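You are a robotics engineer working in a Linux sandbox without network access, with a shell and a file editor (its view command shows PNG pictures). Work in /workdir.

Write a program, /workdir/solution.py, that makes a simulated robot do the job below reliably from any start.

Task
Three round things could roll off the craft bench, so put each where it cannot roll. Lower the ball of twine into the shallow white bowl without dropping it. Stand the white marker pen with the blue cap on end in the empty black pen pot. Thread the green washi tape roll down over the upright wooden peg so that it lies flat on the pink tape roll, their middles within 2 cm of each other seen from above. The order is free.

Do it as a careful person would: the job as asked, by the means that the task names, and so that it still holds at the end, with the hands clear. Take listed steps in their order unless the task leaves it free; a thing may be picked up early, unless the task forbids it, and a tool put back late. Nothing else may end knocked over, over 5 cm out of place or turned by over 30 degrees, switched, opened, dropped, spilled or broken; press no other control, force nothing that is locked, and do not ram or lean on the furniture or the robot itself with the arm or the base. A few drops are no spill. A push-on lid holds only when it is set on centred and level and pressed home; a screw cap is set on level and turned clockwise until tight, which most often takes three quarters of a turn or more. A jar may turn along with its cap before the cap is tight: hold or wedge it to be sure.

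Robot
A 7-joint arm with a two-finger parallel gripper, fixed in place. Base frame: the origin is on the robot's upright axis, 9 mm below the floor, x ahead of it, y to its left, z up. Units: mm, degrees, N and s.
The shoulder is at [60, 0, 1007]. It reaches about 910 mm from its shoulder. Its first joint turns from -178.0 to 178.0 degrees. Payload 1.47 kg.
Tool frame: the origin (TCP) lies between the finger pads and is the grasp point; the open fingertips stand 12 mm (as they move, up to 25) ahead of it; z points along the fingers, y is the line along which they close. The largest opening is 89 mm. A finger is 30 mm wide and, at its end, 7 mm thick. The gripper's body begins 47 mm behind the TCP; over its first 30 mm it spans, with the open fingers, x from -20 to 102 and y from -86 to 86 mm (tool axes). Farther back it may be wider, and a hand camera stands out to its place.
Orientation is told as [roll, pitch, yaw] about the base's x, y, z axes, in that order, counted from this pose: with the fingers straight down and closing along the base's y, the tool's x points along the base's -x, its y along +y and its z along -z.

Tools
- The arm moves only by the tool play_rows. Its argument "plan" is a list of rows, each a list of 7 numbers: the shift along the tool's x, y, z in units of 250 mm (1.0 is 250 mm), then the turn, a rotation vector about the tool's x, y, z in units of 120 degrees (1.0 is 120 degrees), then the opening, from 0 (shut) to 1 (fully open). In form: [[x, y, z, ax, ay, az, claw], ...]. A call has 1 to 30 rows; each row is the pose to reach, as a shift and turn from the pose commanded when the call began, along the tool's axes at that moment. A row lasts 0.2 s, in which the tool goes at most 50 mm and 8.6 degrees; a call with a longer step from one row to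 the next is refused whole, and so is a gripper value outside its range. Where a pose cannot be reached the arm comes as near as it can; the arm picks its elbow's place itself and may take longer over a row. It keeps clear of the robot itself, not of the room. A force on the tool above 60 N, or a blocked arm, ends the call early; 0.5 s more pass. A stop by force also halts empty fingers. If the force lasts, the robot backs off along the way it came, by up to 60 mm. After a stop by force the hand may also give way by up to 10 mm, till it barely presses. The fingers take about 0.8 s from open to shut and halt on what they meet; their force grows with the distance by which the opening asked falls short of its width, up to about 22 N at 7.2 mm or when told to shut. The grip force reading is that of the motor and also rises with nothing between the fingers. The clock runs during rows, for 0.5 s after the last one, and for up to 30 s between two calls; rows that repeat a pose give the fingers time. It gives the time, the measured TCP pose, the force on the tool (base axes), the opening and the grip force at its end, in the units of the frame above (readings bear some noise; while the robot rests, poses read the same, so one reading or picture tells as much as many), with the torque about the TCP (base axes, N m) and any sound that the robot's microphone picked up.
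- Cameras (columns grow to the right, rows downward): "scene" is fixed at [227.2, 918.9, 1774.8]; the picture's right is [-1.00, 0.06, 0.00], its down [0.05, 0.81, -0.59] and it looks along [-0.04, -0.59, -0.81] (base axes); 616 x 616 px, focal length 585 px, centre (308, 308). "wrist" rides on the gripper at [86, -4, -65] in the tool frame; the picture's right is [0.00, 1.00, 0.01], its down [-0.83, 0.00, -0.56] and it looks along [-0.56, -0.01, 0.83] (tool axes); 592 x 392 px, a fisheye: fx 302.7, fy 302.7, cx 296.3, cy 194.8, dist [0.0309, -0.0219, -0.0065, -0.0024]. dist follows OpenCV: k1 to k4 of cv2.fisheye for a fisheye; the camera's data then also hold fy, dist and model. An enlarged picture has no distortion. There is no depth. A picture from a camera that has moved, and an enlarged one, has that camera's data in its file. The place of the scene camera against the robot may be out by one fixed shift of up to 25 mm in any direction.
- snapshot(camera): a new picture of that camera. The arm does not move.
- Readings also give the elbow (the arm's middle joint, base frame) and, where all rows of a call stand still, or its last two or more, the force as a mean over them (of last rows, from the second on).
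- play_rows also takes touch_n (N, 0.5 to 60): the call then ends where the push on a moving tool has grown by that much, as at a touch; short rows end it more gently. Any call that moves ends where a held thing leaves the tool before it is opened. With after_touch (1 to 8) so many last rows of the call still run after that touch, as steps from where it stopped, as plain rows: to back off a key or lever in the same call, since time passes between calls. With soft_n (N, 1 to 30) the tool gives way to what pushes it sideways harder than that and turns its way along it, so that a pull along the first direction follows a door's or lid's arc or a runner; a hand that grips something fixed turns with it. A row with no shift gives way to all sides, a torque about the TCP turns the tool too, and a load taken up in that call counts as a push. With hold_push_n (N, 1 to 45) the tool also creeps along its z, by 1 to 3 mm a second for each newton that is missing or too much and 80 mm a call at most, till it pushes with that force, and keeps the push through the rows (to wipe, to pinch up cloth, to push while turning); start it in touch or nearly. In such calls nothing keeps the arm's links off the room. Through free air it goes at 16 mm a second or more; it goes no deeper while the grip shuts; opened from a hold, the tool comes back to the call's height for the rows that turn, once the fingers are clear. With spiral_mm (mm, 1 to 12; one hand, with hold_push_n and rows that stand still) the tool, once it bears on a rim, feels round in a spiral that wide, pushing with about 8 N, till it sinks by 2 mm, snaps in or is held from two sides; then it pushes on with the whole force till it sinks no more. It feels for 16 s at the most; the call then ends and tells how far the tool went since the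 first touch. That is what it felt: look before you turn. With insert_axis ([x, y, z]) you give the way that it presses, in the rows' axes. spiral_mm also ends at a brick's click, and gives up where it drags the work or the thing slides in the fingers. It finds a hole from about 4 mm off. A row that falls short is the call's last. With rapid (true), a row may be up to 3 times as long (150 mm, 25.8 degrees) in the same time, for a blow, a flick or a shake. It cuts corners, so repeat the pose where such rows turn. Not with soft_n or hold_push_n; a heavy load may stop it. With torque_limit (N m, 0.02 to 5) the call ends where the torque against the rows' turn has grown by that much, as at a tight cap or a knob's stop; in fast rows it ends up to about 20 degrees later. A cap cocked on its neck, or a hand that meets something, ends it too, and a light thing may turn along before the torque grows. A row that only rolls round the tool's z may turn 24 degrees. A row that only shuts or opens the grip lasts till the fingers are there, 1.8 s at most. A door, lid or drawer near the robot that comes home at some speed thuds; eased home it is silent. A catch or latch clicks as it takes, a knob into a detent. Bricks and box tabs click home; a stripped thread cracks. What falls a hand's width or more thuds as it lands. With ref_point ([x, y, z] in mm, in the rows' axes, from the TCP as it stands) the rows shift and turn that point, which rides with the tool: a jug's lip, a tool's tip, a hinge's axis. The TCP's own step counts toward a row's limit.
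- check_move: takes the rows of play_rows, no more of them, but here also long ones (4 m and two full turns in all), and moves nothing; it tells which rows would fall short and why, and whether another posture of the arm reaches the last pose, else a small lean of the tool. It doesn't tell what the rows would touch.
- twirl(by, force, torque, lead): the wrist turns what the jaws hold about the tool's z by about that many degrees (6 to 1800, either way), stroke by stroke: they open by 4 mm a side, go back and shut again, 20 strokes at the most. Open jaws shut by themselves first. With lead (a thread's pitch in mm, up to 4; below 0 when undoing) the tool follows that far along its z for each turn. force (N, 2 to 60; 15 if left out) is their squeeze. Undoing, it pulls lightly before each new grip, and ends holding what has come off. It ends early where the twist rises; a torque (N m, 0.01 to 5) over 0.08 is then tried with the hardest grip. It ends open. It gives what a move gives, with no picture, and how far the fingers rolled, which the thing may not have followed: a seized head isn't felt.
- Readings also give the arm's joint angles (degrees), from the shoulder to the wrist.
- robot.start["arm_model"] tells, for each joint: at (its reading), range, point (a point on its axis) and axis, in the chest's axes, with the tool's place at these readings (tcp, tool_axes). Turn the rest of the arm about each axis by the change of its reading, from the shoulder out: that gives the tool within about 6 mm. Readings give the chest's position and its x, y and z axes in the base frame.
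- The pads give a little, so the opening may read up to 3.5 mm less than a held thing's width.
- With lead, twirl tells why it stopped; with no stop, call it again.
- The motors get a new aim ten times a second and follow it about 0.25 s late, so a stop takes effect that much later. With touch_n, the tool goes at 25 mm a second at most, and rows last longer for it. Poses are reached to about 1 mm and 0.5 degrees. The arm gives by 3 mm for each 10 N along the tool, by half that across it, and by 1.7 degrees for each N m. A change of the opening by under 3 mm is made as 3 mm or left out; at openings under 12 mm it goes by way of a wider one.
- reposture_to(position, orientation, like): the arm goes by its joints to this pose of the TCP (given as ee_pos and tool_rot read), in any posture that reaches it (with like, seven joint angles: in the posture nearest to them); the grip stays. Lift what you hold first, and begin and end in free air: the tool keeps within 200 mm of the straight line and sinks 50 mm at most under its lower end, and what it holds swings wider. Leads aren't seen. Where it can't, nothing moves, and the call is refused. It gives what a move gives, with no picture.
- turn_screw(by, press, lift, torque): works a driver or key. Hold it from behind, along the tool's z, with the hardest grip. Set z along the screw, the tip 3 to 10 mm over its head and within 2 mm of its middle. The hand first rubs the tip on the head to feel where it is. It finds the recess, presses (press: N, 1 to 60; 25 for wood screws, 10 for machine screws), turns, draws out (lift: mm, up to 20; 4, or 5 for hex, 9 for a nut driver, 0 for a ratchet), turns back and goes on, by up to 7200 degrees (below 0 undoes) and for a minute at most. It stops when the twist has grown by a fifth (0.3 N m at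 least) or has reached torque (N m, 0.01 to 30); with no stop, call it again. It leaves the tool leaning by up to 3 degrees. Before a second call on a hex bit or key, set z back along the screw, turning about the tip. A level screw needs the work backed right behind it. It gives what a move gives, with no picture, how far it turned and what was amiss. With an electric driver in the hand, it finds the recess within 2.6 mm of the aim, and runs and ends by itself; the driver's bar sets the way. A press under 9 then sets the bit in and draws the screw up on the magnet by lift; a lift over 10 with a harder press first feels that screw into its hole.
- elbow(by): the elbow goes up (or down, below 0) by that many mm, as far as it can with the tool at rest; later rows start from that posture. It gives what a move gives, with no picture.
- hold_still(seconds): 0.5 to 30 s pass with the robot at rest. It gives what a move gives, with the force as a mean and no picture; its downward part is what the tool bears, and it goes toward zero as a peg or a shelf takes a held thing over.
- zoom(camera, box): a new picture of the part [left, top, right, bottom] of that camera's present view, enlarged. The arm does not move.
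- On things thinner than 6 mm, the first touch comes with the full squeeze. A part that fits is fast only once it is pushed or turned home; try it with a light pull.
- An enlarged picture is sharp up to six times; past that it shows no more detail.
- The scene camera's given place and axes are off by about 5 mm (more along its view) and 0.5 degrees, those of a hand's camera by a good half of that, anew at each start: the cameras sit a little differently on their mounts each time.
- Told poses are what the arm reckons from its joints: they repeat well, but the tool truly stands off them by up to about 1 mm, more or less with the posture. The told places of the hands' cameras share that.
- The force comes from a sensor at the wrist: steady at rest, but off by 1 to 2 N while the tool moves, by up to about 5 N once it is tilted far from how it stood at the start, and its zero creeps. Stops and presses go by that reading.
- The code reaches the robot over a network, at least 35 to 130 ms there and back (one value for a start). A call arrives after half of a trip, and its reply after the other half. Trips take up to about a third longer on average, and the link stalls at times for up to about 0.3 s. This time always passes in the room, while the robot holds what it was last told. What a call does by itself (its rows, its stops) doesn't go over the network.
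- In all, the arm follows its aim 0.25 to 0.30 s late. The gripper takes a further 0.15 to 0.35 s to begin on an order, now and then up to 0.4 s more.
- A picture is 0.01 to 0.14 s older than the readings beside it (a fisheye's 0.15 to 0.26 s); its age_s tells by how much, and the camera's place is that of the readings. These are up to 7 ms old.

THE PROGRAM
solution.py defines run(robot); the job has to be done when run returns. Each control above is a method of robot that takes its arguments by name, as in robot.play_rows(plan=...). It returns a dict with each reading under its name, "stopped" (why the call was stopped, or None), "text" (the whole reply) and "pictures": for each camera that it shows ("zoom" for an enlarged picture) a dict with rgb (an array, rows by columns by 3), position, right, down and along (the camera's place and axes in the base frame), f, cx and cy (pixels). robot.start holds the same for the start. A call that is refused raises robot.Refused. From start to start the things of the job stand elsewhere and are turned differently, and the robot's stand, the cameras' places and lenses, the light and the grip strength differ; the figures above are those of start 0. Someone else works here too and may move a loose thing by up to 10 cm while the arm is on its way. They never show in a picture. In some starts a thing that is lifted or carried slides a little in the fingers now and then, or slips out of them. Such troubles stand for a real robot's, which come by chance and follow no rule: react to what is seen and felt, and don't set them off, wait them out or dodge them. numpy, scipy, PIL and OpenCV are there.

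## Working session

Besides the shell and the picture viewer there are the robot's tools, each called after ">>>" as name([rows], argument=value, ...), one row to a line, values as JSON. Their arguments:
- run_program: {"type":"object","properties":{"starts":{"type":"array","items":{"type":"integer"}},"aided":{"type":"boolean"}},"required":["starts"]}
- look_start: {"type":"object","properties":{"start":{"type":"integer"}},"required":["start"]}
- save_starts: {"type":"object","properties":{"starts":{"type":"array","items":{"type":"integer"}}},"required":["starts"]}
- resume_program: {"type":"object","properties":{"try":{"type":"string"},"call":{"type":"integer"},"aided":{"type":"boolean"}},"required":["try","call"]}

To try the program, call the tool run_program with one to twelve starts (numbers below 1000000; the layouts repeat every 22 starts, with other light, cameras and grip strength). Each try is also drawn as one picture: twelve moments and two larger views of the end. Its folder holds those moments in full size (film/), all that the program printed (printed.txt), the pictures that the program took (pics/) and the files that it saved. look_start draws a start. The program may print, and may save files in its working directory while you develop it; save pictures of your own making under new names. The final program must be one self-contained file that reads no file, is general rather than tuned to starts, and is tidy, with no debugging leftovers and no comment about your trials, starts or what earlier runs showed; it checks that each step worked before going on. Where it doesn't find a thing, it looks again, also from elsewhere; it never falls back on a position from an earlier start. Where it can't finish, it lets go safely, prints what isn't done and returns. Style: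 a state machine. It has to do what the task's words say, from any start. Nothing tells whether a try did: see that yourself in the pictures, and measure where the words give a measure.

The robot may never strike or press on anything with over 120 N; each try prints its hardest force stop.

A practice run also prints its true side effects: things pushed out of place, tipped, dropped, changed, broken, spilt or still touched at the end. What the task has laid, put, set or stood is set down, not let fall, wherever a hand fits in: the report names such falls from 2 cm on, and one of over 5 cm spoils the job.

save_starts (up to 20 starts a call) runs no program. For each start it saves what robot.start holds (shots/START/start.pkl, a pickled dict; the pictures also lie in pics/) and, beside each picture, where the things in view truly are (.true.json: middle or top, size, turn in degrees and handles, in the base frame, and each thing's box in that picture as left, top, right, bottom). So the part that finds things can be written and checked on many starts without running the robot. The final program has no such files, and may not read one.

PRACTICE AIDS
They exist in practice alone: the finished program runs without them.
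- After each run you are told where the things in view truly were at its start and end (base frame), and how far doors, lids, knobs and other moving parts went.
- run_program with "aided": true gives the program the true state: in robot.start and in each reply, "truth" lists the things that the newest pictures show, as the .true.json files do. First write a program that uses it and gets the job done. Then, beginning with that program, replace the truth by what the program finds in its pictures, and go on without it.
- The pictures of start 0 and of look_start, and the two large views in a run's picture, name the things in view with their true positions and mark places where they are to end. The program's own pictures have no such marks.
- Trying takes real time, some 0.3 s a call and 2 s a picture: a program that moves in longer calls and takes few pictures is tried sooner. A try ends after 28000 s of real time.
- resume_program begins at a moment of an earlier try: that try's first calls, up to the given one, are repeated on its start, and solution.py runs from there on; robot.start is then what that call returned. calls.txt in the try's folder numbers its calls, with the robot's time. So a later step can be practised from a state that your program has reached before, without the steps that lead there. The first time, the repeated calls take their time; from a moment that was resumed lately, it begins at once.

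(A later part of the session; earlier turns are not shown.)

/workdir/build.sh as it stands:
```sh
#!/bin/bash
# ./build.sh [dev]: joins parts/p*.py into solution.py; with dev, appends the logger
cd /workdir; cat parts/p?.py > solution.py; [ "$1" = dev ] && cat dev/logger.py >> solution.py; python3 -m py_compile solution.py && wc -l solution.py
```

```bash
cd /workdir && cat parts/p4.py
```

```text
# ---------------------------------------------------------------- the three tasks

@dataclass(frozen=True)
class Grasp:
    """A way to take a thing. `twist` turns the hand away from the arm's plane."""
    twist: float
    tilt: float
    cost: float
    final: bool = True      # false where it only serves to move the thing to a freer spot


@dataclass(eq=False)
class Load:
    """A thing in the fingers."""
    taken_at: Aim
    taken_as: Solid         # in tool axes, with its own y along the fingers' line
    solid: Solid            # the same, as last seen
    up: np.ndarray          # what is to point up in the holder, in the solid's own axes
    offers_left: int = 3    # how often it may still be brought to its holder in this grip

    def setting_aim(self, seat, twist):
        """The aim that stands it upright on the seat."""
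        up = self.solid.axes @ self.up
        bottom = self.solid.centre - up * self.solid.length / 2
        return aim_with(bottom, seat, bearing(seat) + twist, azimuth_of((-up[2], up[0])))


class Task:
    """Moving one thing to its holder; the subclasses say how it is held and where it is to rest."""
    kind = holder = None
    spare = 24.0                    # how much wider than the thing the fingers open to take it
    hover = 45.0                    # how far over the grasp the hand has its last free look
    stand_off = (100, 25)           # from how far back and up the holder is seen past the load
    slide = (6, 1, 6, 0, 0, 0, 0)   # how the load may shift in the fingers
    least_gap = 0.0                 # between the hand and the holder, with the thing on its seat
    leeway = 11.0                   # how far from its expected height the seat may be felt

    def width(self, thing):
        return 2 * thing.radius

    def upward(self, thing, aim):
        return UP

    def load(self, thing, aim):
        held = thing.moved(aim.pose.inverse())
        x = unit(np.cross([0.001, 1, 0], held.axis))
        held = held.turned_to(np.column_stack([x, np.cross(held.axis, x), held.axis]))
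        return Load(aim, held, held, self.upward(thing, aim) @ aim.pose.axes @ held.axes)


class TwineTask(Task):
    """The fingers reach just past the ball's middle, so that they stay over the bowl's rim."""
    kind, holder = TWINE, BOWL
    spare = 30.0
    hover = 70.0
    stand_off = (85, 55)
    slide = (5, 5, 5, 0, 0, 0, 0)
    least_gap = -np.inf

    def width(self, thing):
        return 1.9 * thing.radius

    def grasps(self, thing):
        square = wrap(azimuth_of(thing.axis) - bearing(thing.centre) + np.arange(0, 360, 90))
        return [Grasp(twist, tilt, abs(twist) / 60 + cost)
                for twist in (square if thing.lying else range(-100, 101, 20))
                for tilt, cost in ((3, 0), (16, 1), (32, 2.5))]

    def grasp_aim(self, thing, grasp, level):
        touch = np.array([-grasp.tilt / 4, 0, fingertip(self.width(thing)) - 7])
        return aim_with(touch, thing.centre - UP * 1.5, bearing(thing.centre) + grasp.twist, grasp.tilt)

    def seat(self, things):
        return things[BOWL].foot + UP * 6

    def holder_shows(self, view, things, load):
        """How well the holder shows under the load, from 0 to 1."""
        view.cover(load.solid.moved(view.tool).place(TWINE.outlines[0].shape * [1.1, 1.1, 1]))
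        seen = find_again(things[BOWL], [view])
        return seen.score * (apart(seen.centre, things[BOWL].centre) < 7)

    def result(self, views, things):
        """The thing as it rests in its holder, or None if it doesn't."""
        ball = replace(things[TWINE], foot=self.seat(things), axes=np.eye(3))
        core = ball.place(revolve((0.25, 0.8), (0.45, 0.7), (0.7, 0.5)))
        if min(view.share("tan", core) for view in views) < 0.75:
            return None
        for view in views:
            view.cover(ball.place(TWINE.outlines[0].shape))
        return ball if find_again(things[BOWL], views).score > 0.35 else None


class PenTask(Task):
    """The pen is taken by one end, with the camera over that end, and swung upright; cap up if it can be."""
    kind, holder = PEN, POT
    spare = 26.0
    slide = (6, 1, 6, 1, 10, 0, 0)

    def grasps(self, thing):
        along = azimuth_of(thing.axis) - bearing(thing.centre)
        return [Grasp(wrap(along + end), tilt, abs(wrap(along + end)) / 150 + end / 90 + cost)
                for end in (0, 180) for tilt, cost in ((-24, 0), (-15, 1.2), (-6, 3.5))]

    def grasp_aim(self, thing, grasp, level):
        azimuth = bearing(thing.centre) + grasp.twist
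        azimuth += wrap(2 * (azimuth_of(thing.axis) - azimuth)) / 2
        corner = np.array([FINGER_HALF_WIDTH, 0, fingertip(self.width(thing))])
        place = thing.centre + heading(azimuth) * (thing.length / 2 - 10)
        return aim_with(corner, at_height(place, level + 1), azimuth, grasp.tilt)

    def upward(self, thing, aim):
        return thing.axis * np.sign(thing.axis @ heading(aim.azimuth))

    def seat(self, things):
        return things[POT].foot + UP * 5

    def holder_shows(self, view, things, load):
        view.cover(load.solid.moved(view.tool).surface())
        return view.share("black", things[POT].place(revolve(*[(r, 0.04) for r in np.arange(0.1, 0.85, 0.1)])))

    def result(self, views, things):
        pot, pen = find_again(things[POT], views), things[PEN]
        space = np.vstack([grid_points(pot.top, pot.radius + 30, z).reshape(-1, 3)
                           for z in np.arange(pot.top[2] + 6, pot.top[2] + 60, 3)])
        blue = space[np.all([view.sample("blue", view.project(space)) > 0.5 for view in views], 0)]
        if len(blue) < 15 or pot.score < GOOD_FIT:
            return None
        line = blue[blue[:, 2] >= np.median(blue[:, 2])].mean(0) - self.seat(things)
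        lean = azimuth_of((line[2], np.hypot(*line[:2])))
        return replace(pen, foot=self.seat(things), axes=frame(azimuth_of(line), 180 - lean))


class RollTask(Task):
    """The roll is held by the pads' corners, so that the peg passes in front of the leaning hand."""
    kind, holder = ROLL, PEG
    leeway = 8.0

    def grasps(self, thing):
        return [Grasp(twist, tilt, abs(twist) / 60 + cost, final) for twist in range(-135, 136, 15)
                for tilt, cost, final in ((46, 0, True), (28, 6, False), (12, 6, False))]

    def grasp_aim(self, thing, grasp, level):
        azimuth = bearing(thing.centre) + grasp.twist
        corner = np.array([-FINGER_HALF_WIDTH, 0, fingertip(self.width(thing))])
        place = thing.centre - heading(azimuth) * (46 - grasp.tilt) / 3
        return aim_with(corner, at_height(place, level + 1), azimuth, grasp.tilt)

    def seat(self, things):
        return at_height(things[PEG].top, things[PINK].top[2])

    def holder_shows(self, view, things, load):
        return view.share("pink", things[PINK].place(revolve((0.8, 1), (0.9, 1))))

    def result(self, views, things):
        roll = fit(replace(things[ROLL], foot=self.seat(things), axes=np.eye(3)), views, (6, 6, 6, 6, 6, 0, 0))
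        flat = roll.axis[2] > cos(10) and abs(roll.foot[2] - things[PINK].top[2]) < 6
        return roll if flat and roll.score > 0.45 and apart(roll.centre, things[PINK].centre) < 17 else None


# ---------------------------------------------------------------- the state machine

class State(Enum):
    SURVEY = auto()
    CHOOSE = auto()
    FIND = auto()
    APPROACH = auto()
    TAKE = auto()
    CARRY = auto()
    SET_DOWN = auto()
    SET_ASIDE = auto()
    CHECK = auto()
    REVIEW = auto()
    RECOVER = auto()
    FINISH = auto()
    DONE = auto()


SURVEYS = 3
TRIES_PER_TASK = 8
HITCHES = 45
PEG_FOOT = Kind("peg's foot", 38.0, 11.5, ())


class Job:
    """Each state has a method of its name, which returns the next state."""

    def __init__(self, robot):
        self.arm = Arm(robot)
        self.eye = Eye(self.arm)
        self.survey_height = self.arm.pose.point[2] + 90
        self.bench_bearings = [bearing(self.arm.pose.point)]
        self.surveys = 0
        self.level = None
        self.things = {}
        self.clutter = np.zeros((0, 3))
        self.bench_spots = []
        self.tasks = [TwineTask(), RollTask(), PenTask()]
        self.tries = Counter()
        self.used = Counter()       # how often each way of turning the hand has been tried
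        self.done, self.reviewed = set(), set()
        self.task = self.grasp = self.load = self.twist = None

    def run(self):
        state, hitches = State.SURVEY, 0
        while state is not State.DONE:
            try:
                state = getattr(self, state.name.lower())()
            except (Hitch, ValueError, IndexError) as hitch:
                print(f"{state.name}: {hitch}")
                hitches += 1
                state = State.RECOVER if hitches < HITCHES else State.FINISH

    # ------------------------------------------------------------ moving

    def surroundings(self, opening, load=None, but=()):
        """What the hand, with a load, has to keep clear of, but for the named kinds."""
        solids = [solid for kind, solid in self.things.items() if kind not in but]
        if PEG in self.things:
            solids.append(Solid(PEG_FOOT, self.things[PEG].foot, np.eye(3), PEG_FOOT.radius, PEG_FOOT.length))
        points = np.vstack([self.clutter] + [solid.surface() for solid in solids])
        return Surroundings(self.level, points, self.hand(opening) + ([load.solid.surface()] if load else []))

    def hand(self, opening):
        return jaw_parts(min(opening, FULL_OPENING)) + wrist_parts(self.eye.mount)

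    def travel(self, goal, *onward):
        """Go to an aim, in a posture that also suits the aims that are to follow."""
        arm = self.arm
        posture = arm.chain.posture([goal, *onward])
        if posture is None:
            raise Hitch("the place is out of reach")
        up, stops, down = 0, [posture], 0
        if self.level is not None:
            up, stops, down = self.surroundings(arm.opening, self.load).route(arm.chain, arm.angles, posture)
        if up:
            arm.move(arm.aim.shifted(UP * up))
        for angles in stops[:-1]:
            arm.swing(arm.chain.pose(angles), angles)
        arm.swing(goal.pose.shifted(UP * down), stops[-1])
        arm.move(goal)

    # ------------------------------------------------------------ looking

    def sweep(self, first, out):
        """Views in a row along the bench, to both sides for as long as its top lies within reach."""
        views = {}
        for step in (-24, 24):
            for azimuth in first + step * np.arange(6):
                if azimuth not in views:
                    self.travel(self.eye.aim_from(azimuth, out, self.survey_height))
                    views[azimuth] = self.eye.wide()
                elif len(views) > 1:
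                    self.travel(self.eye.aim_from(first - step, out, self.survey_height))
                ahead = np.array([SHOULDER + heading(azimuth + step + a) * far + UP * (self.survey_height - 460)
                                  for a in (-3, 0, 3) for far in range(560, 801, 20)])
                if abs(azimuth + step) > 135 or views[azimuth].share("white", ahead) < 0.15:
                    break
        self.bench_bearings = sorted(views)
        return [views[azimuth] for azimuth in self.bench_bearings]

    def note(self, seen):
        """Keep a thing's newest place; the pink roll goes along with its peg."""
        if seen.kind is PEG:
            self.things[PINK] = self.things[PINK].moved(Pose(seen.foot - self.things[PEG].foot, np.eye(3)))
        self.things[seen.kind] = seen

    def locate(self, kind, views, **area):
        """Find a thing in the views and keep its place."""
        if kind is PEG:
            pink = best_of(candidates(PINK, views, self.level + PEG_FOOT.length, **area))
            found = pink and peg_through(pink, views, self.level)
            if found:
                self.things[PINK] = pink
        else:
            found = best_of(candidates(kind, views, self.level, **area))
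        if found:
            self.things[kind] = found
        return found

    def views_over(self, point, radius, height):
        """Two views of a place, from either side above it."""
        height = max(height, 400) if self.load else height
        out = float(np.clip(apart(point, SHOULDER), 460, 730))
        lean = azimuth_of((height, apart(point, SHOULDER) - out))
        side = np.degrees(90 / out) * (1 if bearing(self.arm.pose.point) > bearing(point) else -1)
        views = []
        for azimuth in (bearing(point) + side, bearing(point) - side):
            self.travel(self.eye.aim_from(azimuth, out, self.level + height, lean))
            views.append(self.eye.close(point, radius, self.load))
        return views

    def search(self, kind, out, order):
        """Look for a thing along the whole bench."""
        views = []
        for azimuth in self.bench_bearings[::order]:
            self.travel(self.eye.aim_from(azimuth + 6 * order, out, self.survey_height))
            views.append(self.eye.wide(self.load))
        return self.locate(kind, views)

    def inspect(self, kind):
        """Measure a thing from close by; where it is gone, look around it and then everywhere."""
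        def measure(radius=115, height=300):
            middle = self.things[kind].centre
            return self.locate(kind, self.views_over(middle, radius, height), middle=middle, half=radius + 40)

        if kind in self.things and (measure() or measure(260, 420) and measure()):
            return True
        return any(self.search(kind, out, order) and measure() for out, order in ((480, 1), (620, -1)))

    def in_place(self, task):
        """Look whether the task's thing rests in its holder, from a second height if need be."""
        for height in (330, 380):
            result = task.result(self.views_over(self.things[task.holder].centre, 115, height), self.things)
            if result:
                self.things[task.kind] = result
                return True
        return False

    def look_again(self, kind):
        """See from where the hand is that a thing still stands where it did."""
        thing = self.things[kind]
        seen = find_again(thing, [self.eye.close(thing.centre, thing.extent + 28, self.load)])
        if seen.score > 0.45:
            self.note(seen)
        return seen.score > 0.45

    def holding(self):
        width = self.task.width(self.load.solid)
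        return abs(self.arm.opening - width) < 4 + 0.15 * width

    def check_grip(self):
        if not self.holding():
            raise Hitch(f"the {self.task.kind.name} isn't in the fingers")

    def look_at_load(self):
        """See how the load sits in the fingers now."""
        self.check_grip()
        load = self.load
        view = self.eye.close(self.arm.pose.place(load.solid.centre), load.solid.extent + 20)
        unmoved = fit(load.taken_as.moved(view.tool), [view], (1.5, 1.5, 1.5, 0, 0, 0, 0), (3, 2, 1.5, 1.5))
        slid = fit(load.solid.moved(view.tool), [view], self.task.slide, (14, 10, 6, 4, 2.5, 1.5, 1.5))
        seen = slid if slid.score > unmoved.score + 0.15 else unmoved
        if seen.score < 0.35:
            load.offers_left = 0
            raise Hitch(f"the {self.task.kind.name} doesn't show where it was gripped")
        load.solid = seen.moved(view.tool.inverse())
        return view

    # ------------------------------------------------------------ planning

    @staticmethod
    def crowding(gap):
        return max(0.0, 25 - gap) / 10 + max(0.0, 8 - gap)

    def plan_setting(self, load):
        """The hand's best twist at the holder and its aims: to look from, over the seat and on it."""
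        task, width = self.task, self.task.width(load.solid)
        seat, top = task.seat(self.things), self.things[task.holder].top
        beside = self.surroundings(width + 12, but=(task.kind, task.holder, PINK))
        above = self.surroundings(width, load, but=(task.kind, task.holder))

        def cost(twist):
            down = load.setting_aim(seat, twist).pose
            gap = beside.gap([down.shifted(UP * rise) for rise in range(0, 121, 30)])
            return abs(twist) / 60 + self.crowding(gap) + self.used[task.holder, twist] if gap > 1 else np.inf

        for price, twist in sorted((cost(twist), twist) for twist in range(-135, 136, 15)):
            down = load.setting_aim(seat, twist)
            over = down.shifted(UP * (top[2] - seat[2] + 15))
            back = over.shifted(UP * (task.stand_off[1] - 15) - heading(down.azimuth) * task.stand_off[0])
            sight = unit(back.pose.place(self.eye.mount.point) - top)
            backs = [back.shifted(sight * extra) for extra in range(0, 161, 20) if price < np.inf]
            back = next((b for b in backs if above.gap(a.pose for a in steps_along([over, b], 25)) > 15), None)
            if back and self.arm.chain.posture([back, over, down]) is not None:
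                return twist, [back, over, down]
        return None

    def clear_grasps(self, thing):
        """The grasps that have room and are in reach, best first, with their costs."""
        task, ranked = self.task, []
        around = self.surroundings(task.width(thing) + task.spare, but=(task.kind,))
        for grasp in task.grasps(thing):
            aim = task.grasp_aim(thing, grasp, self.level)
            gap = around.gap(aim.pose.shifted(UP * rise) for rise in (0, 25, 50, 90))
            if gap > 1:
                repeats = self.used[task.kind, round(grasp.twist / 15)]
                ranked.append((grasp.cost + self.crowding(gap) + repeats, grasp, aim))
        for cost, grasp, aim in sorted(ranked, key=lambda entry: entry[0]):
            if self.arm.chain.posture([aim.shifted(UP * task.hover), aim]) is not None:
                yield cost, grasp, aim

    def plan_grasp(self):
        """The best grasp with which the arm also reaches the holder."""
        thing = self.things[self.task.kind]
        for _, grasp, aim in self.clear_grasps(thing):
            if not grasp.final or self.plan_setting(self.task.load(thing, aim)):
                return grasp
        self.tasks.append(self.tasks.pop(self.tasks.index(self.task)))
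        raise Hitch(f"there is no clear way to take the {thing.kind.name}")

    def plan_free_spot(self):
        """The nearest aim that lays the load on the bench where it can be taken again with ease."""
        load, task = self.load, self.task
        around = self.surroundings(self.arm.opening + 12, load)
        origin = load.taken_at.pose.place(load.solid.centre)
        spots = [origin] + [a + (b - a) * t for a, b in product(self.bench_spots, repeat=2) for t in (0.2, 0.4)]
        for spot in sorted(spots, key=lambda spot: apart(spot, origin)):
            azimuth = load.taken_at.azimuth + bearing(spot) - bearing(origin)
            aim = aim_with(load.solid.centre, at_height(spot, origin[2]), azimuth, load.taken_at.tilt)
            if (around.gap(aim.pose.shifted(UP * rise) for rise in (0, 40, 80)) > 15
                    and self.arm.chain.posture([aim.shifted(UP * 50), aim]) is not None
                    and any(cost < 4 for cost, _, _ in self.clear_grasps(load.taken_as.moved(aim.pose)))):
                return aim
        return load.taken_at

    # ------------------------------------------------------------ states

    def survey(self):
        """Look along the bench, set the camera right by what it shows, and find everything."""
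        self.surveys += 1
        first = self.bench_bearings[len(self.bench_bearings) // 2] + 8 * (self.surveys - 1)
        views = self.sweep(first, 490 + 30 * self.surveys)
        mount, level = calibrate(views, self.eye.told_mount)
        if level is None:
            raise Hitch("the bench top wasn't found")
        self.eye.mount, self.level, self.things = mount, level, {}
        for task in self.tasks:
            self.locate(task.kind, views)
            self.locate(task.holder, views)
        self.clutter = clutter_points(views, level, self.things.values())
        self.bench_spots = [solid.centre for solid in self.things.values()]
        sharp = sum(solid.score > 0.75 for solid in self.things.values())
        return State.SURVEY if sharp < 5 and self.surveys < SURVEYS else State.CHOOSE

    def choose(self):
        waiting = [t for t in self.tasks if t not in self.done and self.tries[t] < TRIES_PER_TASK]
        if not waiting:
            return State.REVIEW if self.done - self.reviewed else State.FINISH
        self.task = min(waiting, key=lambda task: self.tries[task] // 4)
        self.tries[self.task] += 1
        self.reviewed.clear()
        return State.FIND

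    def find(self):
        task = self.task
        found = [self.inspect(kind) for kind in (task.holder, task.kind)]
        thing, holder = self.things.get(task.kind), self.things.get(task.holder)
        if all(found) and apart(thing.centre, holder.centre) > 25:
            return State.APPROACH
        if thing and holder:
            return State.CHECK
        raise Hitch(f"the {(task.holder if thing else task.kind).name} wasn't found")

    def approach(self):
        task, arm = self.task, self.arm
        self.grasp = self.plan_grasp()
        aim = task.grasp_aim(self.things[task.kind], self.grasp, self.level)
        arm.grip(task.width(self.things[task.kind]) + task.spare)
        self.travel(aim.shifted(UP * task.hover), aim)
        if not self.look_again(task.kind):
            raise Hitch(f"the {task.kind.name} is no longer where it was")
        return State.TAKE

    def take(self):
        task, arm = self.task, self.arm
        self.used[task.kind, round(self.grasp.twist / 15)] += 1
        aim = task.grasp_aim(self.things[task.kind], self.grasp, self.level)
        arm.check_reach(aim)
        arm.move(aim.shifted(UP * task.hover))
        if arm.lower(aim.point[2] + 6, 4, 4):
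            raise Hitch("the fingers met something on their way down")
        if not self.look_again(task.kind):
            raise Hitch(f"the {task.kind.name} isn't between the fingers")
        if arm.lower(aim.point[2], 1.5, 4):
            arm.move(arm.aim.shifted(UP * 2))
        arm.grip(0)
        self.load = task.load(self.things.pop(task.kind), arm.aim)
        self.check_grip()
        arm.move(arm.aim.shifted(UP * 32), stride=10)
        self.look_at_load()
        return State.CARRY if self.grasp.final else State.SET_ASIDE

    def carry(self):
        task = self.task
        self.load.offers_left -= 1
        plan = self.plan_setting(self.load)
        if not plan:
            raise Hitch(f"there is no clear way to the {task.holder.name}")
        self.twist, aims = plan
        self.used[task.holder, self.twist] += 1
        self.travel(*aims)
        self.look_at_load()
        if not self.look_again(task.holder):
            self.inspect(task.holder)
            raise Hitch(f"the {task.holder.name} didn't show where it was")
        return State.SET_DOWN

    def set_down(self):
        task, arm, load = self.task, self.arm, self.load
        seat, holder = task.seat(self.things), self.things[task.holder]
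        rise = holder.top[2] - seat[2] + 15
        for _ in range(4):
            down = load.setting_aim(seat, self.twist)
            if Surroundings(self.level, holder.surface(), self.hand(arm.opening)).gap([down.pose]) < task.least_gap:
                load.offers_left = 0
                raise Hitch(f"in this grip the hand would meet the {holder.kind.name}")
            over = down.shifted(UP * rise)
            arm.check_reach(over, down)
            arm.move(over, stride=20)
            view = self.look_at_load()
            if np.linalg.norm(load.setting_aim(seat, self.twist).point - down.point) < 1.5:
                break
        if task.holder_shows(view, self.things, load) < 0.35:
            raise Hitch(f"the {holder.kind.name} doesn't show under the {task.kind.name}")
        early = arm.lower(down.point[2] + task.leeway, 3, 3.5)
        seated = not early and arm.lower(down.point[2] - task.leeway, 1, 2.5)
        self.check_grip()
        if not seated:
            arm.move(over)
            raise Hitch(f"the {task.kind.name} met {'something too soon' if early else 'nothing to rest on'}")
        self.let_go(rise + 10)
        return State.CHECK

    def set_aside(self):
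        """Lay the load on a free spot, to take it anew from there."""
        aim = self.plan_free_spot()
        lowest = aim.pose.place(self.load.solid.surface())[:, 2].min()
        self.travel(aim.shifted(UP * (35 + max(0.0, self.level - lowest))), aim)
        self.arm.lower(aim.point[2] - 3, 2, 6)
        self.let_go(60)
        return State.CHOOSE

    def let_go(self, rise):
        """Open the fingers a little and draw them out upward."""
        self.things[self.task.kind] = self.load.solid.moved(self.arm.pose)
        self.load = None
        self.arm.grip(self.arm.opening + 11)
        self.arm.move(self.arm.aim.shifted(UP * rise), stride=12)

    def check(self):
        if not self.in_place(self.task):
            raise Hitch(f"the {self.task.kind.name} isn't in its place")
        self.done.add(self.task)
        self.reviewed.add(self.task)
        return State.CHOOSE

    def review(self):
        """See that what was done earlier still holds."""
        task = next(t for t in reversed(self.tasks) if t in self.done - self.reviewed)
        self.reviewed.add(task)
        if not self.in_place(task):
            self.done.remove(task)
        return State.CHOOSE

    def recover(self):
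        """Get the hand up and free, with the load if it still has it."""
        arm, load = self.arm, self.load
        arm.rest(1.5)
        if self.level is None:
            arm.move(arm.aim.shifted(UP * 20))
            return State.SURVEY if self.surveys < SURVEYS else State.FINISH
        if load and arm.opening > 5:
            return State.CARRY if load.offers_left > 0 and self.grasp.final and self.holding() else State.SET_ASIDE
        if load:
            fallen_at = Pose(at_height(arm.pose.point, load.taken_at.point[2]), load.taken_at.pose.axes)
            self.things[self.task.kind] = load.taken_as.moved(fallen_at)
            self.load = None
        return State.CHOOSE

    def finish(self):
        try:
            if self.load:
                self.arm.lower(self.load.taken_at.point[2] - 3, 3, 5)
                self.let_go(60)
        except Hitch as hitch:
            print(f"FINISH: {hitch}")
        for task in self.tasks:
            print(f"{task.kind.name}: {'in its place' if task in self.done else 'NOT DONE'}")
        return State.DONE


def run(robot):
    Job(robot).run()
```

```bash
cd /workdir && cat dev/logger.py && cat dev/lg.sh && cat dev/slides.py && ./build.sh dev
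```

```text
# ======== development only
import pickle as _pk, time as _tm
_LOG=open('log.txt','w'); _ST={}
np.set_printoptions(precision=1,suppress=True,linewidth=250)
def _log(*a): print(*a,file=_LOG,flush=True)
def _truth(r):
    out=''
    for n,t in zip(['ball','bowl','pen','pot','roll','pink'],r.get('truth') or []):
        v=np.array([*t['centre'],t['tilt']])
        if n in _ST and np.abs(_ST[n]-v).max()>1.1:
            out+=' %s%s'%(n,v.astype(int))
            if 'ee_pos' in r and np.linalg.norm(v[:3]-r['ee_pos'])<90: out+='tool%s'%tool_pose(r).inverse().place(v[:3])
        if n not in _ST or np.abs(_ST[n]-v).max()>1.1: _ST[n]=v
    return out
class _Spy:
    def __init__(s,r): s.r=r; s.start=r.start; s.Refused=r.Refused; s.n=0; _truth(r.start)
    def __getattr__(s,k):
        def f(**a):
            s.n+=1; r=getattr(s.r,k)(**a)
            if k=='check_move':
                if 'short' in r['text']: _log(s.n,'  check',r['text'][:170])
            elif k=='zoom': _log(s.n,'  zoom',_truth(r))
            else: _log(s.n,' ',k[:4],len(a.get('plan',[])) or ('like%.0f'%np.abs(np.array(a['like'])-r['joint angles']).max() if 'like' in a else ''),'t%.0f'%r['time_s'],np.array(r['ee_pos']),'F',np.array(r['force']),'op',r['opening'],'q',np.array(r['joint angles']).astype(int),r['stopped'] or '',*[f'{x}={r[x]}' for x in r if 'sound' in x or 'heard' in x or 'short' in x],_truth(r))
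            return r
        return f
def _desc(s): return 'None' if not s else '%s c%s ax%s r%.1f l%.1f s%.2f'%(s.kind.name,s.centre,np.round(s.axis*100).astype(int),s.radius,s.length,s.score)
def _wrap(name):
    g=getattr(Job,name)
    def f(self,*a,**k):
        _log('==',name,self.task.kind.name if self.task else ''); return g(self,*a,**k)
    setattr(Job,name,f)
for _s in State:
    if hasattr(Job,_s.name.lower()) and _s is not State.DONE: _wrap(_s.name.lower())
_loc=Job.locate
def _locate(self,kind,*a,**k):
    r=_loc(self,kind,*a,**k); _log('    locate',kind.name,_desc(r)); return r
Job.locate=_locate
_fit=fit; _IM=[]
def fit(solid,views,*a,**k):
    import sys
    r=_fit(solid,views,*a,**k); who=sys._getframe(1).f_code.co_name
    if who=='find_again': who=sys._getframe(2).f_code.co_name
    if who not in('settle','<genexpr>','<listcomp>') and views:
        v=views[-1]; _log('    fit',who,_desc(r),'d',r.centre-solid.centre,'tool',v.tool.inverse().place(r.centre))
        im=np.ascontiguousarray(v.rgb[:,:,::-1]).copy(); im[v.layers['free']<.5,0]//=2
        for o in r.kind.outlines: cv2.polylines(im,[cv2.convexHull((v.project(r.place(o.shape))*16).astype(np.int32))],True,(0,0,255),1,cv2.LINE_AA,4)
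        im=cv2.resize(im,(270,270),interpolation=cv2.INTER_AREA); cv2.putText(im,'%s %.2f'%(who,r.score),(3,14),0,.5,(255,0,255),1); _IM.append(im)
    return r
def _w2(cls,name):
    g=getattr(cls,name)
    def f(self,*a,**k):
        r=g(self,*a,**k); _log('    '+name,*[x for x in a if isinstance(x,str)],'%.2f'%r if isinstance(r,float) else _desc(r) if name=='result' else (r[0],len(r[1]),r[2]) if name=='route' else r); return r
    setattr(cls,name,f)
for _c in (TwineTask,PenTask,RollTask): _w2(_c,'holder_shows'); _w2(_c,'result')
_w2(View,'share'); _w2(Job,'plan_grasp'); _w2(Surroundings,'route')
_print=print
def print(*a,**k):
    _print(*a,**k)
    if not k: _print('!!',*a,file=_LOG,flush=True)
def run(robot):
    _pk.dump({k:v for k,v in robot.start.items()},open('start.pkl','wb'))
    t=_tm.time(); j=Job(_Spy(robot))
    try: j.run()
    finally:
        _log('level',j.level,'bearings',np.array(j.bench_bearings),'real',_tm.time()-t)
        ims=_IM+[_IM[0]*0]*(-len(_IM)%7)
        cv2.imwrite('fits.png',np.vstack([np.hstack(ims[i:i+7]) for i in range(0,len(ims),7)]))
#!/bin/bash
# lg.sh run from to : compact log
sed -n "${2:-1},${3:-60}p" runs/$1/log.txt | sed -E 's/stopped in row ([0-9]+): the force on the tool changed[^[]*\./TOUCH\1/; s/  +/ /g; s/\[ /[/g; s/; another posture of the arm reaches the last pose/ AP/' | cut -c1-${W:-170} | uniq -f1
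import re,sys,glob,numpy as np
for f in sorted(sum([glob.glob(f'/workdir/runs/{a}*/log.txt') for a in sys.argv[1:]],[])):
    last={}; state=''; out=[]
    for l in open(f):
        if l.startswith('=='):
            state=l.split()[1]
            if state=='take': last={}
        for n,w,t in re.findall(r'(ball|pen|roll|bowl|pot|pink)\[([^\]]*)\](?:tool\[([^\]]*)\])?',l):
            w=np.array(w.split(),float)
            if t and n in('ball','pen','roll') and state in('take','carry','set_down','aim'):
                t=np.array(t.split(),float)
                if n in last and np.abs(t-last[n]).max()>3.5: out.append(f'{l.split()[0]}:{state}:{n} slid {np.round(t-last[n])} tilt {w[3]}')
                last[n]=t
            elif state in('find','approach','survey') or n in('bowl','pot','pink') and state!='set_down' or (not t and n in('ball','roll')): out.append(f'{l.split()[0]}:{state}:{n} moved {w}')
    print(f.split('/')[-2],out)
1489 solution.py
```

>>> run_program(starts=[6,13,14,19,8,17], aided=true)

```text
start 6: the program ran to its end; ended at 291 s after 211 calls; force stops 0; side effects: none; picture: runs/011_start6/film.png
truly, at the start (base frame, mm): ball of twine middle [476.0, 325.0, 865.0], turned -36.0 degrees; bead dish middle [525.0, 204.0, 849.0], turned 164.0 degrees; marker pen middle [236.0, 555.0, 841.0], turned -17.0 degrees; pen pot middle [57.0, 743.0, 884.0], turned -91.0 degrees; washi tape roll middle [408.0, 510.0, 839.0], turned -160.0 degrees; washi tape roll middle [324.0, 607.0, 851.0], turned -2.0 degrees; tape peg stand middle [321.0, 612.0, 892.0], turned -27.0 degrees
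truly, at the end (base frame, mm): ball of twine middle [520.0, 202.0, 872.0], turned -82.0 degrees; bead dish middle [522.0, 203.0, 849.0], turned 163.0 degrees; marker pen middle [55.0, 743.0, 908.0], turned 56.0 degrees; pen pot middle [57.0, 743.0, 884.0], turned -91.0 degrees; washi tape roll middle [322.0, 611.0, 867.0], turned -149.0 degrees; washi tape roll middle [324.0, 607.0, 851.0], turned -2.0 degrees; blue blending brush middle [710.0, 377.0, 873.0], turned -31.0 degrees; end of the washi roll middle [633.0, 453.0, 839.0], turned -39.0 degrees
truly, parts that move: blue ink pad lid turns from 0 (shut) to 178 (open) degrees: -0 at the start, -0 to -0 on the way, -0 at the end; red ink pad lid turns from 0 (shut) to 178 (open) degrees: -0 at the start, -0 to -0 on the way, -0 at the end
APPROACH: the ball of twine is no longer where it was
CARRY: reposture_to was refused: it found no way there; nothing moved
CARRY: reposture_to was refused: it found no way there; nothing moved
CARRY: reposture_to was refused: it found no way there; nothing moved
ball of twine: in its place
green tape roll: in its place
marker pen: in its place

start 13: the program ran to its end; ended at 338 s after 234 calls; force stops 0; side effects: none; picture: runs/011_start13/film.png
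truly, at the start (base frame, mm): ball of twine middle [566.0, 234.0, 758.0], turned 147.0 degrees; bead dish middle [685.0, 155.0, 743.0], turned 64.0 degrees; marker pen middle [424.0, 392.0, 736.0], turned -4.0 degrees; pen pot middle [289.0, 581.0, 776.0], turned 10.0 degrees; washi tape roll middle [430.0, 628.0, 734.0], turned 101.0 degrees; washi tape roll middle [437.0, 544.0, 746.0], turned -28.0 degrees
truly, at the end (base frame, mm): ball of twine middle [682.0, 157.0, 764.0], turned 106.0 degrees; bead dish middle [683.0, 156.0, 743.0], turned 64.0 degrees; marker pen middle [286.0, 582.0, 799.0], turned 72.0 degrees; pen pot middle [289.0, 581.0, 776.0], turned 10.0 degrees; washi tape roll middle [436.0, 538.0, 760.0], turned 83.0 degrees; washi tape roll middle [437.0, 544.0, 746.0], turned -29.0 degrees; blue blending brush middle [737.0, 261.0, 764.0], turned -101.0 degrees; red blending brush middle [811.0, 241.0, 764.0], turned -37.0 degrees; green card middle [881.0, 202.0, 728.0], turned -54.0 degrees; end of the washi roll middle [689.0, 366.0, 735.0], turned -51.0 degrees; folded card front middle [977.0, 85.0, 754.0], turned to 31.0 degrees (shut 0.0, open 180.0); washi tape roll middle [696.0, 390.0, 734.0], turned -51.0 degrees; folded card middle [982.0, 79.0, 728.0], turned -49.0 degrees; green blending brush middle [857.0, 366.0, 764.0], turned -8.0 degrees
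truly, parts that move: folded card front turns from 0 (shut) to 180 (open) degrees: 31 at the start, 31 to 31 on the way, 31 at the end; blue ink pad lid turns from 0 (shut) to 178 (open) degrees: -0 at the start, -0 to -0 on the way, -0 at the end; red ink pad lid turns from 0 (shut) to 178 (open) degrees: -0 at the start, -0 to -0 on the way, -0 at the end
SET_DOWN: the wooden peg doesn't show under the green tape roll
CARRY: reposture_to was refused: it found no way there; nothing moved
CARRY: reposture_to was refused: it found no way there; nothing moved
CARRY: reposture_to was refused: it found no way there; nothing moved
CARRY: reposture_to was refused: it found no way there; nothing moved
ball of twine: in its place
green tape roll: in its place
marker pen: in its place

start 14: the program ran to its end; ended at 365 s after 275 calls; force stops 0; side effects: none; picture: runs/011_start14/film.png
truly, at the start (base frame, mm): ball of twine middle [654.0, 165.0, 789.0], turned 115.0 degrees; bead dish middle [749.0, 68.0, 774.0], turned -49.0 degrees; marker pen middle [326.0, 356.0, 766.0], turned -38.0 degrees; pen pot middle [206.0, 518.0, 803.0], turned 46.0 degrees; washi tape roll middle [452.0, 313.0, 765.0], turned -78.0 degrees; washi tape roll middle [341.0, 525.0, 777.0], turned -177.0 degrees; tape peg stand middle [346.0, 525.0, 821.0], turned -55.0 degrees
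truly, at the end (base frame, mm): ball of twine middle [748.0, 66.0, 796.0], turned 45.0 degrees; bead dish middle [748.0, 66.0, 774.0], turned -51.0 degrees; marker pen middle [207.0, 518.0, 824.0], turned -24.0 degrees; pen pot middle [206.0, 518.0, 803.0], turned 46.0 degrees; washi tape roll middle [347.0, 523.0, 792.0], turned -41.0 degrees; washi tape roll middle [341.0, 525.0, 777.0], turned -177.0 degrees; red blending brush middle [747.0, 229.0, 796.0], turned 15.0 degrees; folded card front middle [940.0, 93.0, 785.0], turned to 31.0 degrees (shut 0.0, open 180.0); folded card middle [943.0, 86.0, 758.0], turned -65.0 degrees; blue blending brush middle [708.0, 303.0, 796.0], turned -81.0 degrees; green card middle [844.0, 248.0, 758.0], turned -44.0 degrees; green blending brush middle [780.0, 321.0, 796.0], turned -45.0 degrees
truly, parts that move: folded card front turns from 0 (shut) to 180 (open) degrees: 31 at the start, 31 to 31 on the way, 31 at the end; blue ink pad lid turns from 0 (shut) to 178 (open) degrees: -0 at the start, -0 to -0 on the way, -0 at the end; red ink pad lid turns from 0 (shut) to 178 (open) degrees: -0 at the start, -0 to -0 on the way, -0 at the end
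CARRY: reposture_to was refused: it found no way there; nothing moved
CARRY: reposture_to was refused: it found no way there; nothing moved
CARRY: reposture_to was refused: it found no way there; nothing moved
CARRY: reposture_to was refused: it found no way there; nothing moved
CARRY: play_rows was refused: row 1 steps farther than a row can; nothing moved
CARRY: reposture_to was refused: it found no way there; nothing moved
CARRY: reposture_to was refused: it found no way there; nothing moved
CARRY: play_rows was refused: row 1 steps farther than a row can; nothing moved
CARRY: play_rows was refused: row 1 steps farther than a row can; nothing moved
CARRY: reposture_to was refused: it found no way there; nothing moved
CARRY: reposture_to was refused: it found no way there; nothing moved
ball of twine: in its place
green tape roll: in its place
marker pen: in its place

start 19: the program ran to its end; ended at 225 s after 161 calls; force stops 0; side effects: none; picture: runs/011_start19/film.png
truly, at the start (base frame, mm): ball of twine middle [548.0, 250.0, 864.0], turned -161.0 degrees; bead dish middle [709.0, 120.0, 846.0], turned 70.0 degrees; marker pen middle [564.0, 448.0, 836.0], turned -43.0 degrees; pen pot middle [307.0, 690.0, 877.0], turned -179.0 degrees; washi tape roll middle [269.0, 498.0, 835.0], turned 20.0 degrees; washi tape roll middle [383.0, 594.0, 848.0], turned -73.0 degrees
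truly, at the end (base frame, mm): ball of twine middle [707.0, 120.0, 871.0], turned 152.0 degrees; bead dish middle [709.0, 120.0, 846.0], turned 70.0 degrees; marker pen middle [306.0, 691.0, 900.0], turned -88.0 degrees; pen pot middle [307.0, 690.0, 877.0], turned -179.0 degrees; washi tape roll middle [385.0, 590.0, 864.0], turned 14.0 degrees; washi tape roll middle [383.0, 594.0, 848.0], turned -73.0 degrees; red blending brush middle [807.0, 274.0, 868.0], turned 1.0 degrees; blue blending brush middle [745.0, 355.0, 868.0], turned -55.0 degrees; green card middle [926.0, 251.0, 827.0], turned -47.0 degrees; end of the washi roll middle [689.0, 410.0, 835.0], turned -44.0 degrees; folded card front middle [1049.0, 131.0, 857.0], turned to 31.0 degrees (shut 0.0, open 180.0)
truly, parts that move: folded card front turns from 0 (shut) to 180 (open) degrees: 31 at the start, 31 to 31 on the way, 31 at the end; blue ink pad lid turns from 0 (shut) to 178 (open) degrees: -0 at the start, -0 to -0 on the way, -0 at the end; red ink pad lid turns from 0 (shut) to 178 (open) degrees: -0 at the start, -0 to -0 on the way, -0 at the end
ball of twine: in its place
green tape roll: in its place
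marker pen: in its place

start 8: the program ran to its end; ended at 399 s after 296 calls; force stops 0; side effects: marker blue is still touched; picture: runs/011_start8/film.png
truly, at the start (base frame, mm): ball of twine middle [415.0, 342.0, 881.0], turned 69.0 degrees; bead dish middle [489.0, 113.0, 864.0], turned -118.0 degrees; marker pen middle [330.0, 297.0, 854.0], turned -44.0 degrees; pen pot middle [230.0, 414.0, 897.0], turned 50.0 degrees; washi tape roll middle [498.0, 372.0, 853.0], turned 34.0 degrees; washi tape roll middle [308.0, 557.0, 867.0], turned 176.0 degrees
truly, at the end (base frame, mm): ball of twine middle [487.0, 112.0, 888.0], turned 39.0 degrees; bead dish middle [488.0, 114.0, 864.0], turned -118.0 degrees; marker pen middle [164.0, 504.0, 1125.0], turned -9.0 degrees; pen pot middle [230.0, 414.0, 897.0], turned 50.0 degrees; washi tape roll middle [502.0, 372.0, 853.0], turned 34.0 degrees; washi tape roll middle [308.0, 557.0, 867.0], turned 176.0 degrees; tape peg stand middle [309.0, 553.0, 915.0], turned -38.0 degrees; white card middle [414.0, 687.0, 845.0], turned -41.0 degrees
truly, parts that move: blue ink pad lid turns from 0 (shut) to 178 (open) degrees: -0 at the start, -0 to -0 on the way, -0 at the end; red ink pad lid turns from 0 (shut) to 178 (open) degrees: -0 at the start, -0 to -0 on the way, -0 at the end
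E: play_rows was refused: row 1 steps farther than a row can; nothing moved
SET_ASIDE: play_rows was refused: row 1 steps farther than a row can; nothing moved
SET_ASIDE: play_rows was refused: row 1 steps farther than a row can; nothing moved
SET_ASIDE: play_rows was refused: row 1 steps farther than a row can; nothing moved
SET_ASIDE: play_rows was refused: row 1 steps farther than a row can; nothing moved
SET_ASIDE: play_rows was refused: row 1 steps farther than a row can; nothing moved
SET_ASIDE: play_rows was refused: row 1 steps farther than a row can; nothing moved
SET_ASIDE: play_rows was refused: row 1 steps farther than a row can; nothing moved
SET_ASIDE: play_rows was refused: row 1 steps farther than a row can; nothing moved
SET_ASIDE: play_rows was refused: row 1 steps farther than a row can; nothing moved
SET_ASIDE: play_rows was refused: row 1 steps farther than a row can; nothing moved
SET_ASIDE: play_rows was refused: row 1 steps farther than a row can; nothing moved
SET_ASIDE: play_rows was refused: row 1 steps farther than a row can; nothing moved
SET_ASIDE: play_rows was refused: row 1 steps farther than a row can; nothing moved
SET_ASIDE: play_rows was refused: row 1 steps farther than a row can; nothing moved
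SET_ASIDE: play_rows was refused: row 1 steps farther than a row can; nothing moved
SET_ASIDE: play_rows was refused: row 1 steps farther than a row can; nothing moved
SET_ASIDE: play_rows was refused: row 1 steps farther than a row can; nothing moved
SET_ASIDE: play_rows was refused: row 1 steps farther than a row can; nothing moved
SET_ASIDE: play_rows was refused: row 1 steps farther than a row can; nothing moved
SET_ASIDE: play_rows was refused: row 1 steps farther than a row can; nothing moved
SET_ASIDE: play_rows was refused: row 1 steps farther than a row can; nothing moved
SET_ASIDE: play_rows was refused: row 1 steps farther than a row can; nothing moved
SET_ASIDE: play_rows was refused: row 1 steps farther than a row can; nothing moved
SET_ASIDE: play_rows was refused: row 1 steps farther than a row can; nothing moved
SET_ASIDE: play_rows was refused: row 1 steps farther than a row can; nothing moved
SET_ASIDE: play_rows was refused: row 1 steps farther than a row can; nothing moved
SET_ASIDE: play_rows was refused: row 1 steps farther than a row can; nothing moved
FINISH: play_rows was refused: row 1 steps farther than a row can; nothing moved
ball of twine: in its place
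green tape roll: NOT DONE
marker pen: NOT DONE

start 17: the program ran to its end; ended at 363 s after 247 calls; force stops 0; side effects: none; picture: runs/011_start17/film.png
truly, at the start (base frame, mm): ball of twine middle [384.0, 380.0, 874.0], turned -40.0 degrees; bead dish middle [797.0, 72.0, 856.0], turned 86.0 degrees; marker pen middle [207.0, 520.0, 845.0], turned -168.0 degrees; pen pot middle [24.0, 730.0, 886.0], turned -20.0 degrees; washi tape roll middle [534.0, 337.0, 844.0], turned 44.0 degrees; washi tape roll middle [328.0, 627.0, 857.0], turned 154.0 degrees
truly, at the end (base frame, mm): ball of twine middle [796.0, 73.0, 881.0], turned -84.0 degrees; bead dish middle [797.0, 73.0, 856.0], turned 86.0 degrees; marker pen middle [20.0, 728.0, 908.0], turned 98.0 degrees; pen pot middle [24.0, 730.0, 886.0], turned -20.0 degrees; washi tape roll middle [329.0, 624.0, 873.0], turned 75.0 degrees; washi tape roll middle [328.0, 627.0, 857.0], turned 154.0 degrees; red blending brush middle [734.0, 329.0, 879.0], turned -23.0 degrees; folded card front middle [1028.0, 187.0, 867.0], turned to 31.0 degrees (shut 0.0, open 180.0); green card middle [897.0, 301.0, 837.0], turned -44.0 degrees; folded card middle [1035.0, 181.0, 837.0], turned -39.0 degrees; green blending brush middle [789.0, 376.0, 879.0], turned -50.0 degrees
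truly, parts that move: folded card front turns from 0 (shut) to 180 (open) degrees: 31 at the start, 31 to 31 on the way, 31 at the end; blue ink pad lid turns from 0 (shut) to 178 (open) degrees: -0 at the start, -0 to -0 on the way, -0 at the end; red ink pad lid turns from 0 (shut) to 178 (open) degrees: -0 at the start, -0 to -0 on the way, -0 at the end
APPROACH: the marker pen is no longer where it was
CARRY: reposture_to was refused: it found no way there; nothing moved
CARRY: reposture_to was refused: it found no way there; nothing moved
CARRY: reposture_to was refused: it found no way there; nothing moved
CARRY: reposture_to was refused: it found no way there; nothing moved
CARRY: reposture_to was refused: it found no way there; nothing moved
CARRY: reposture_to was refused: it found no way there; nothing moved
ball of twine: in its place
green tape roll: in its place
marker pen: in its place
```

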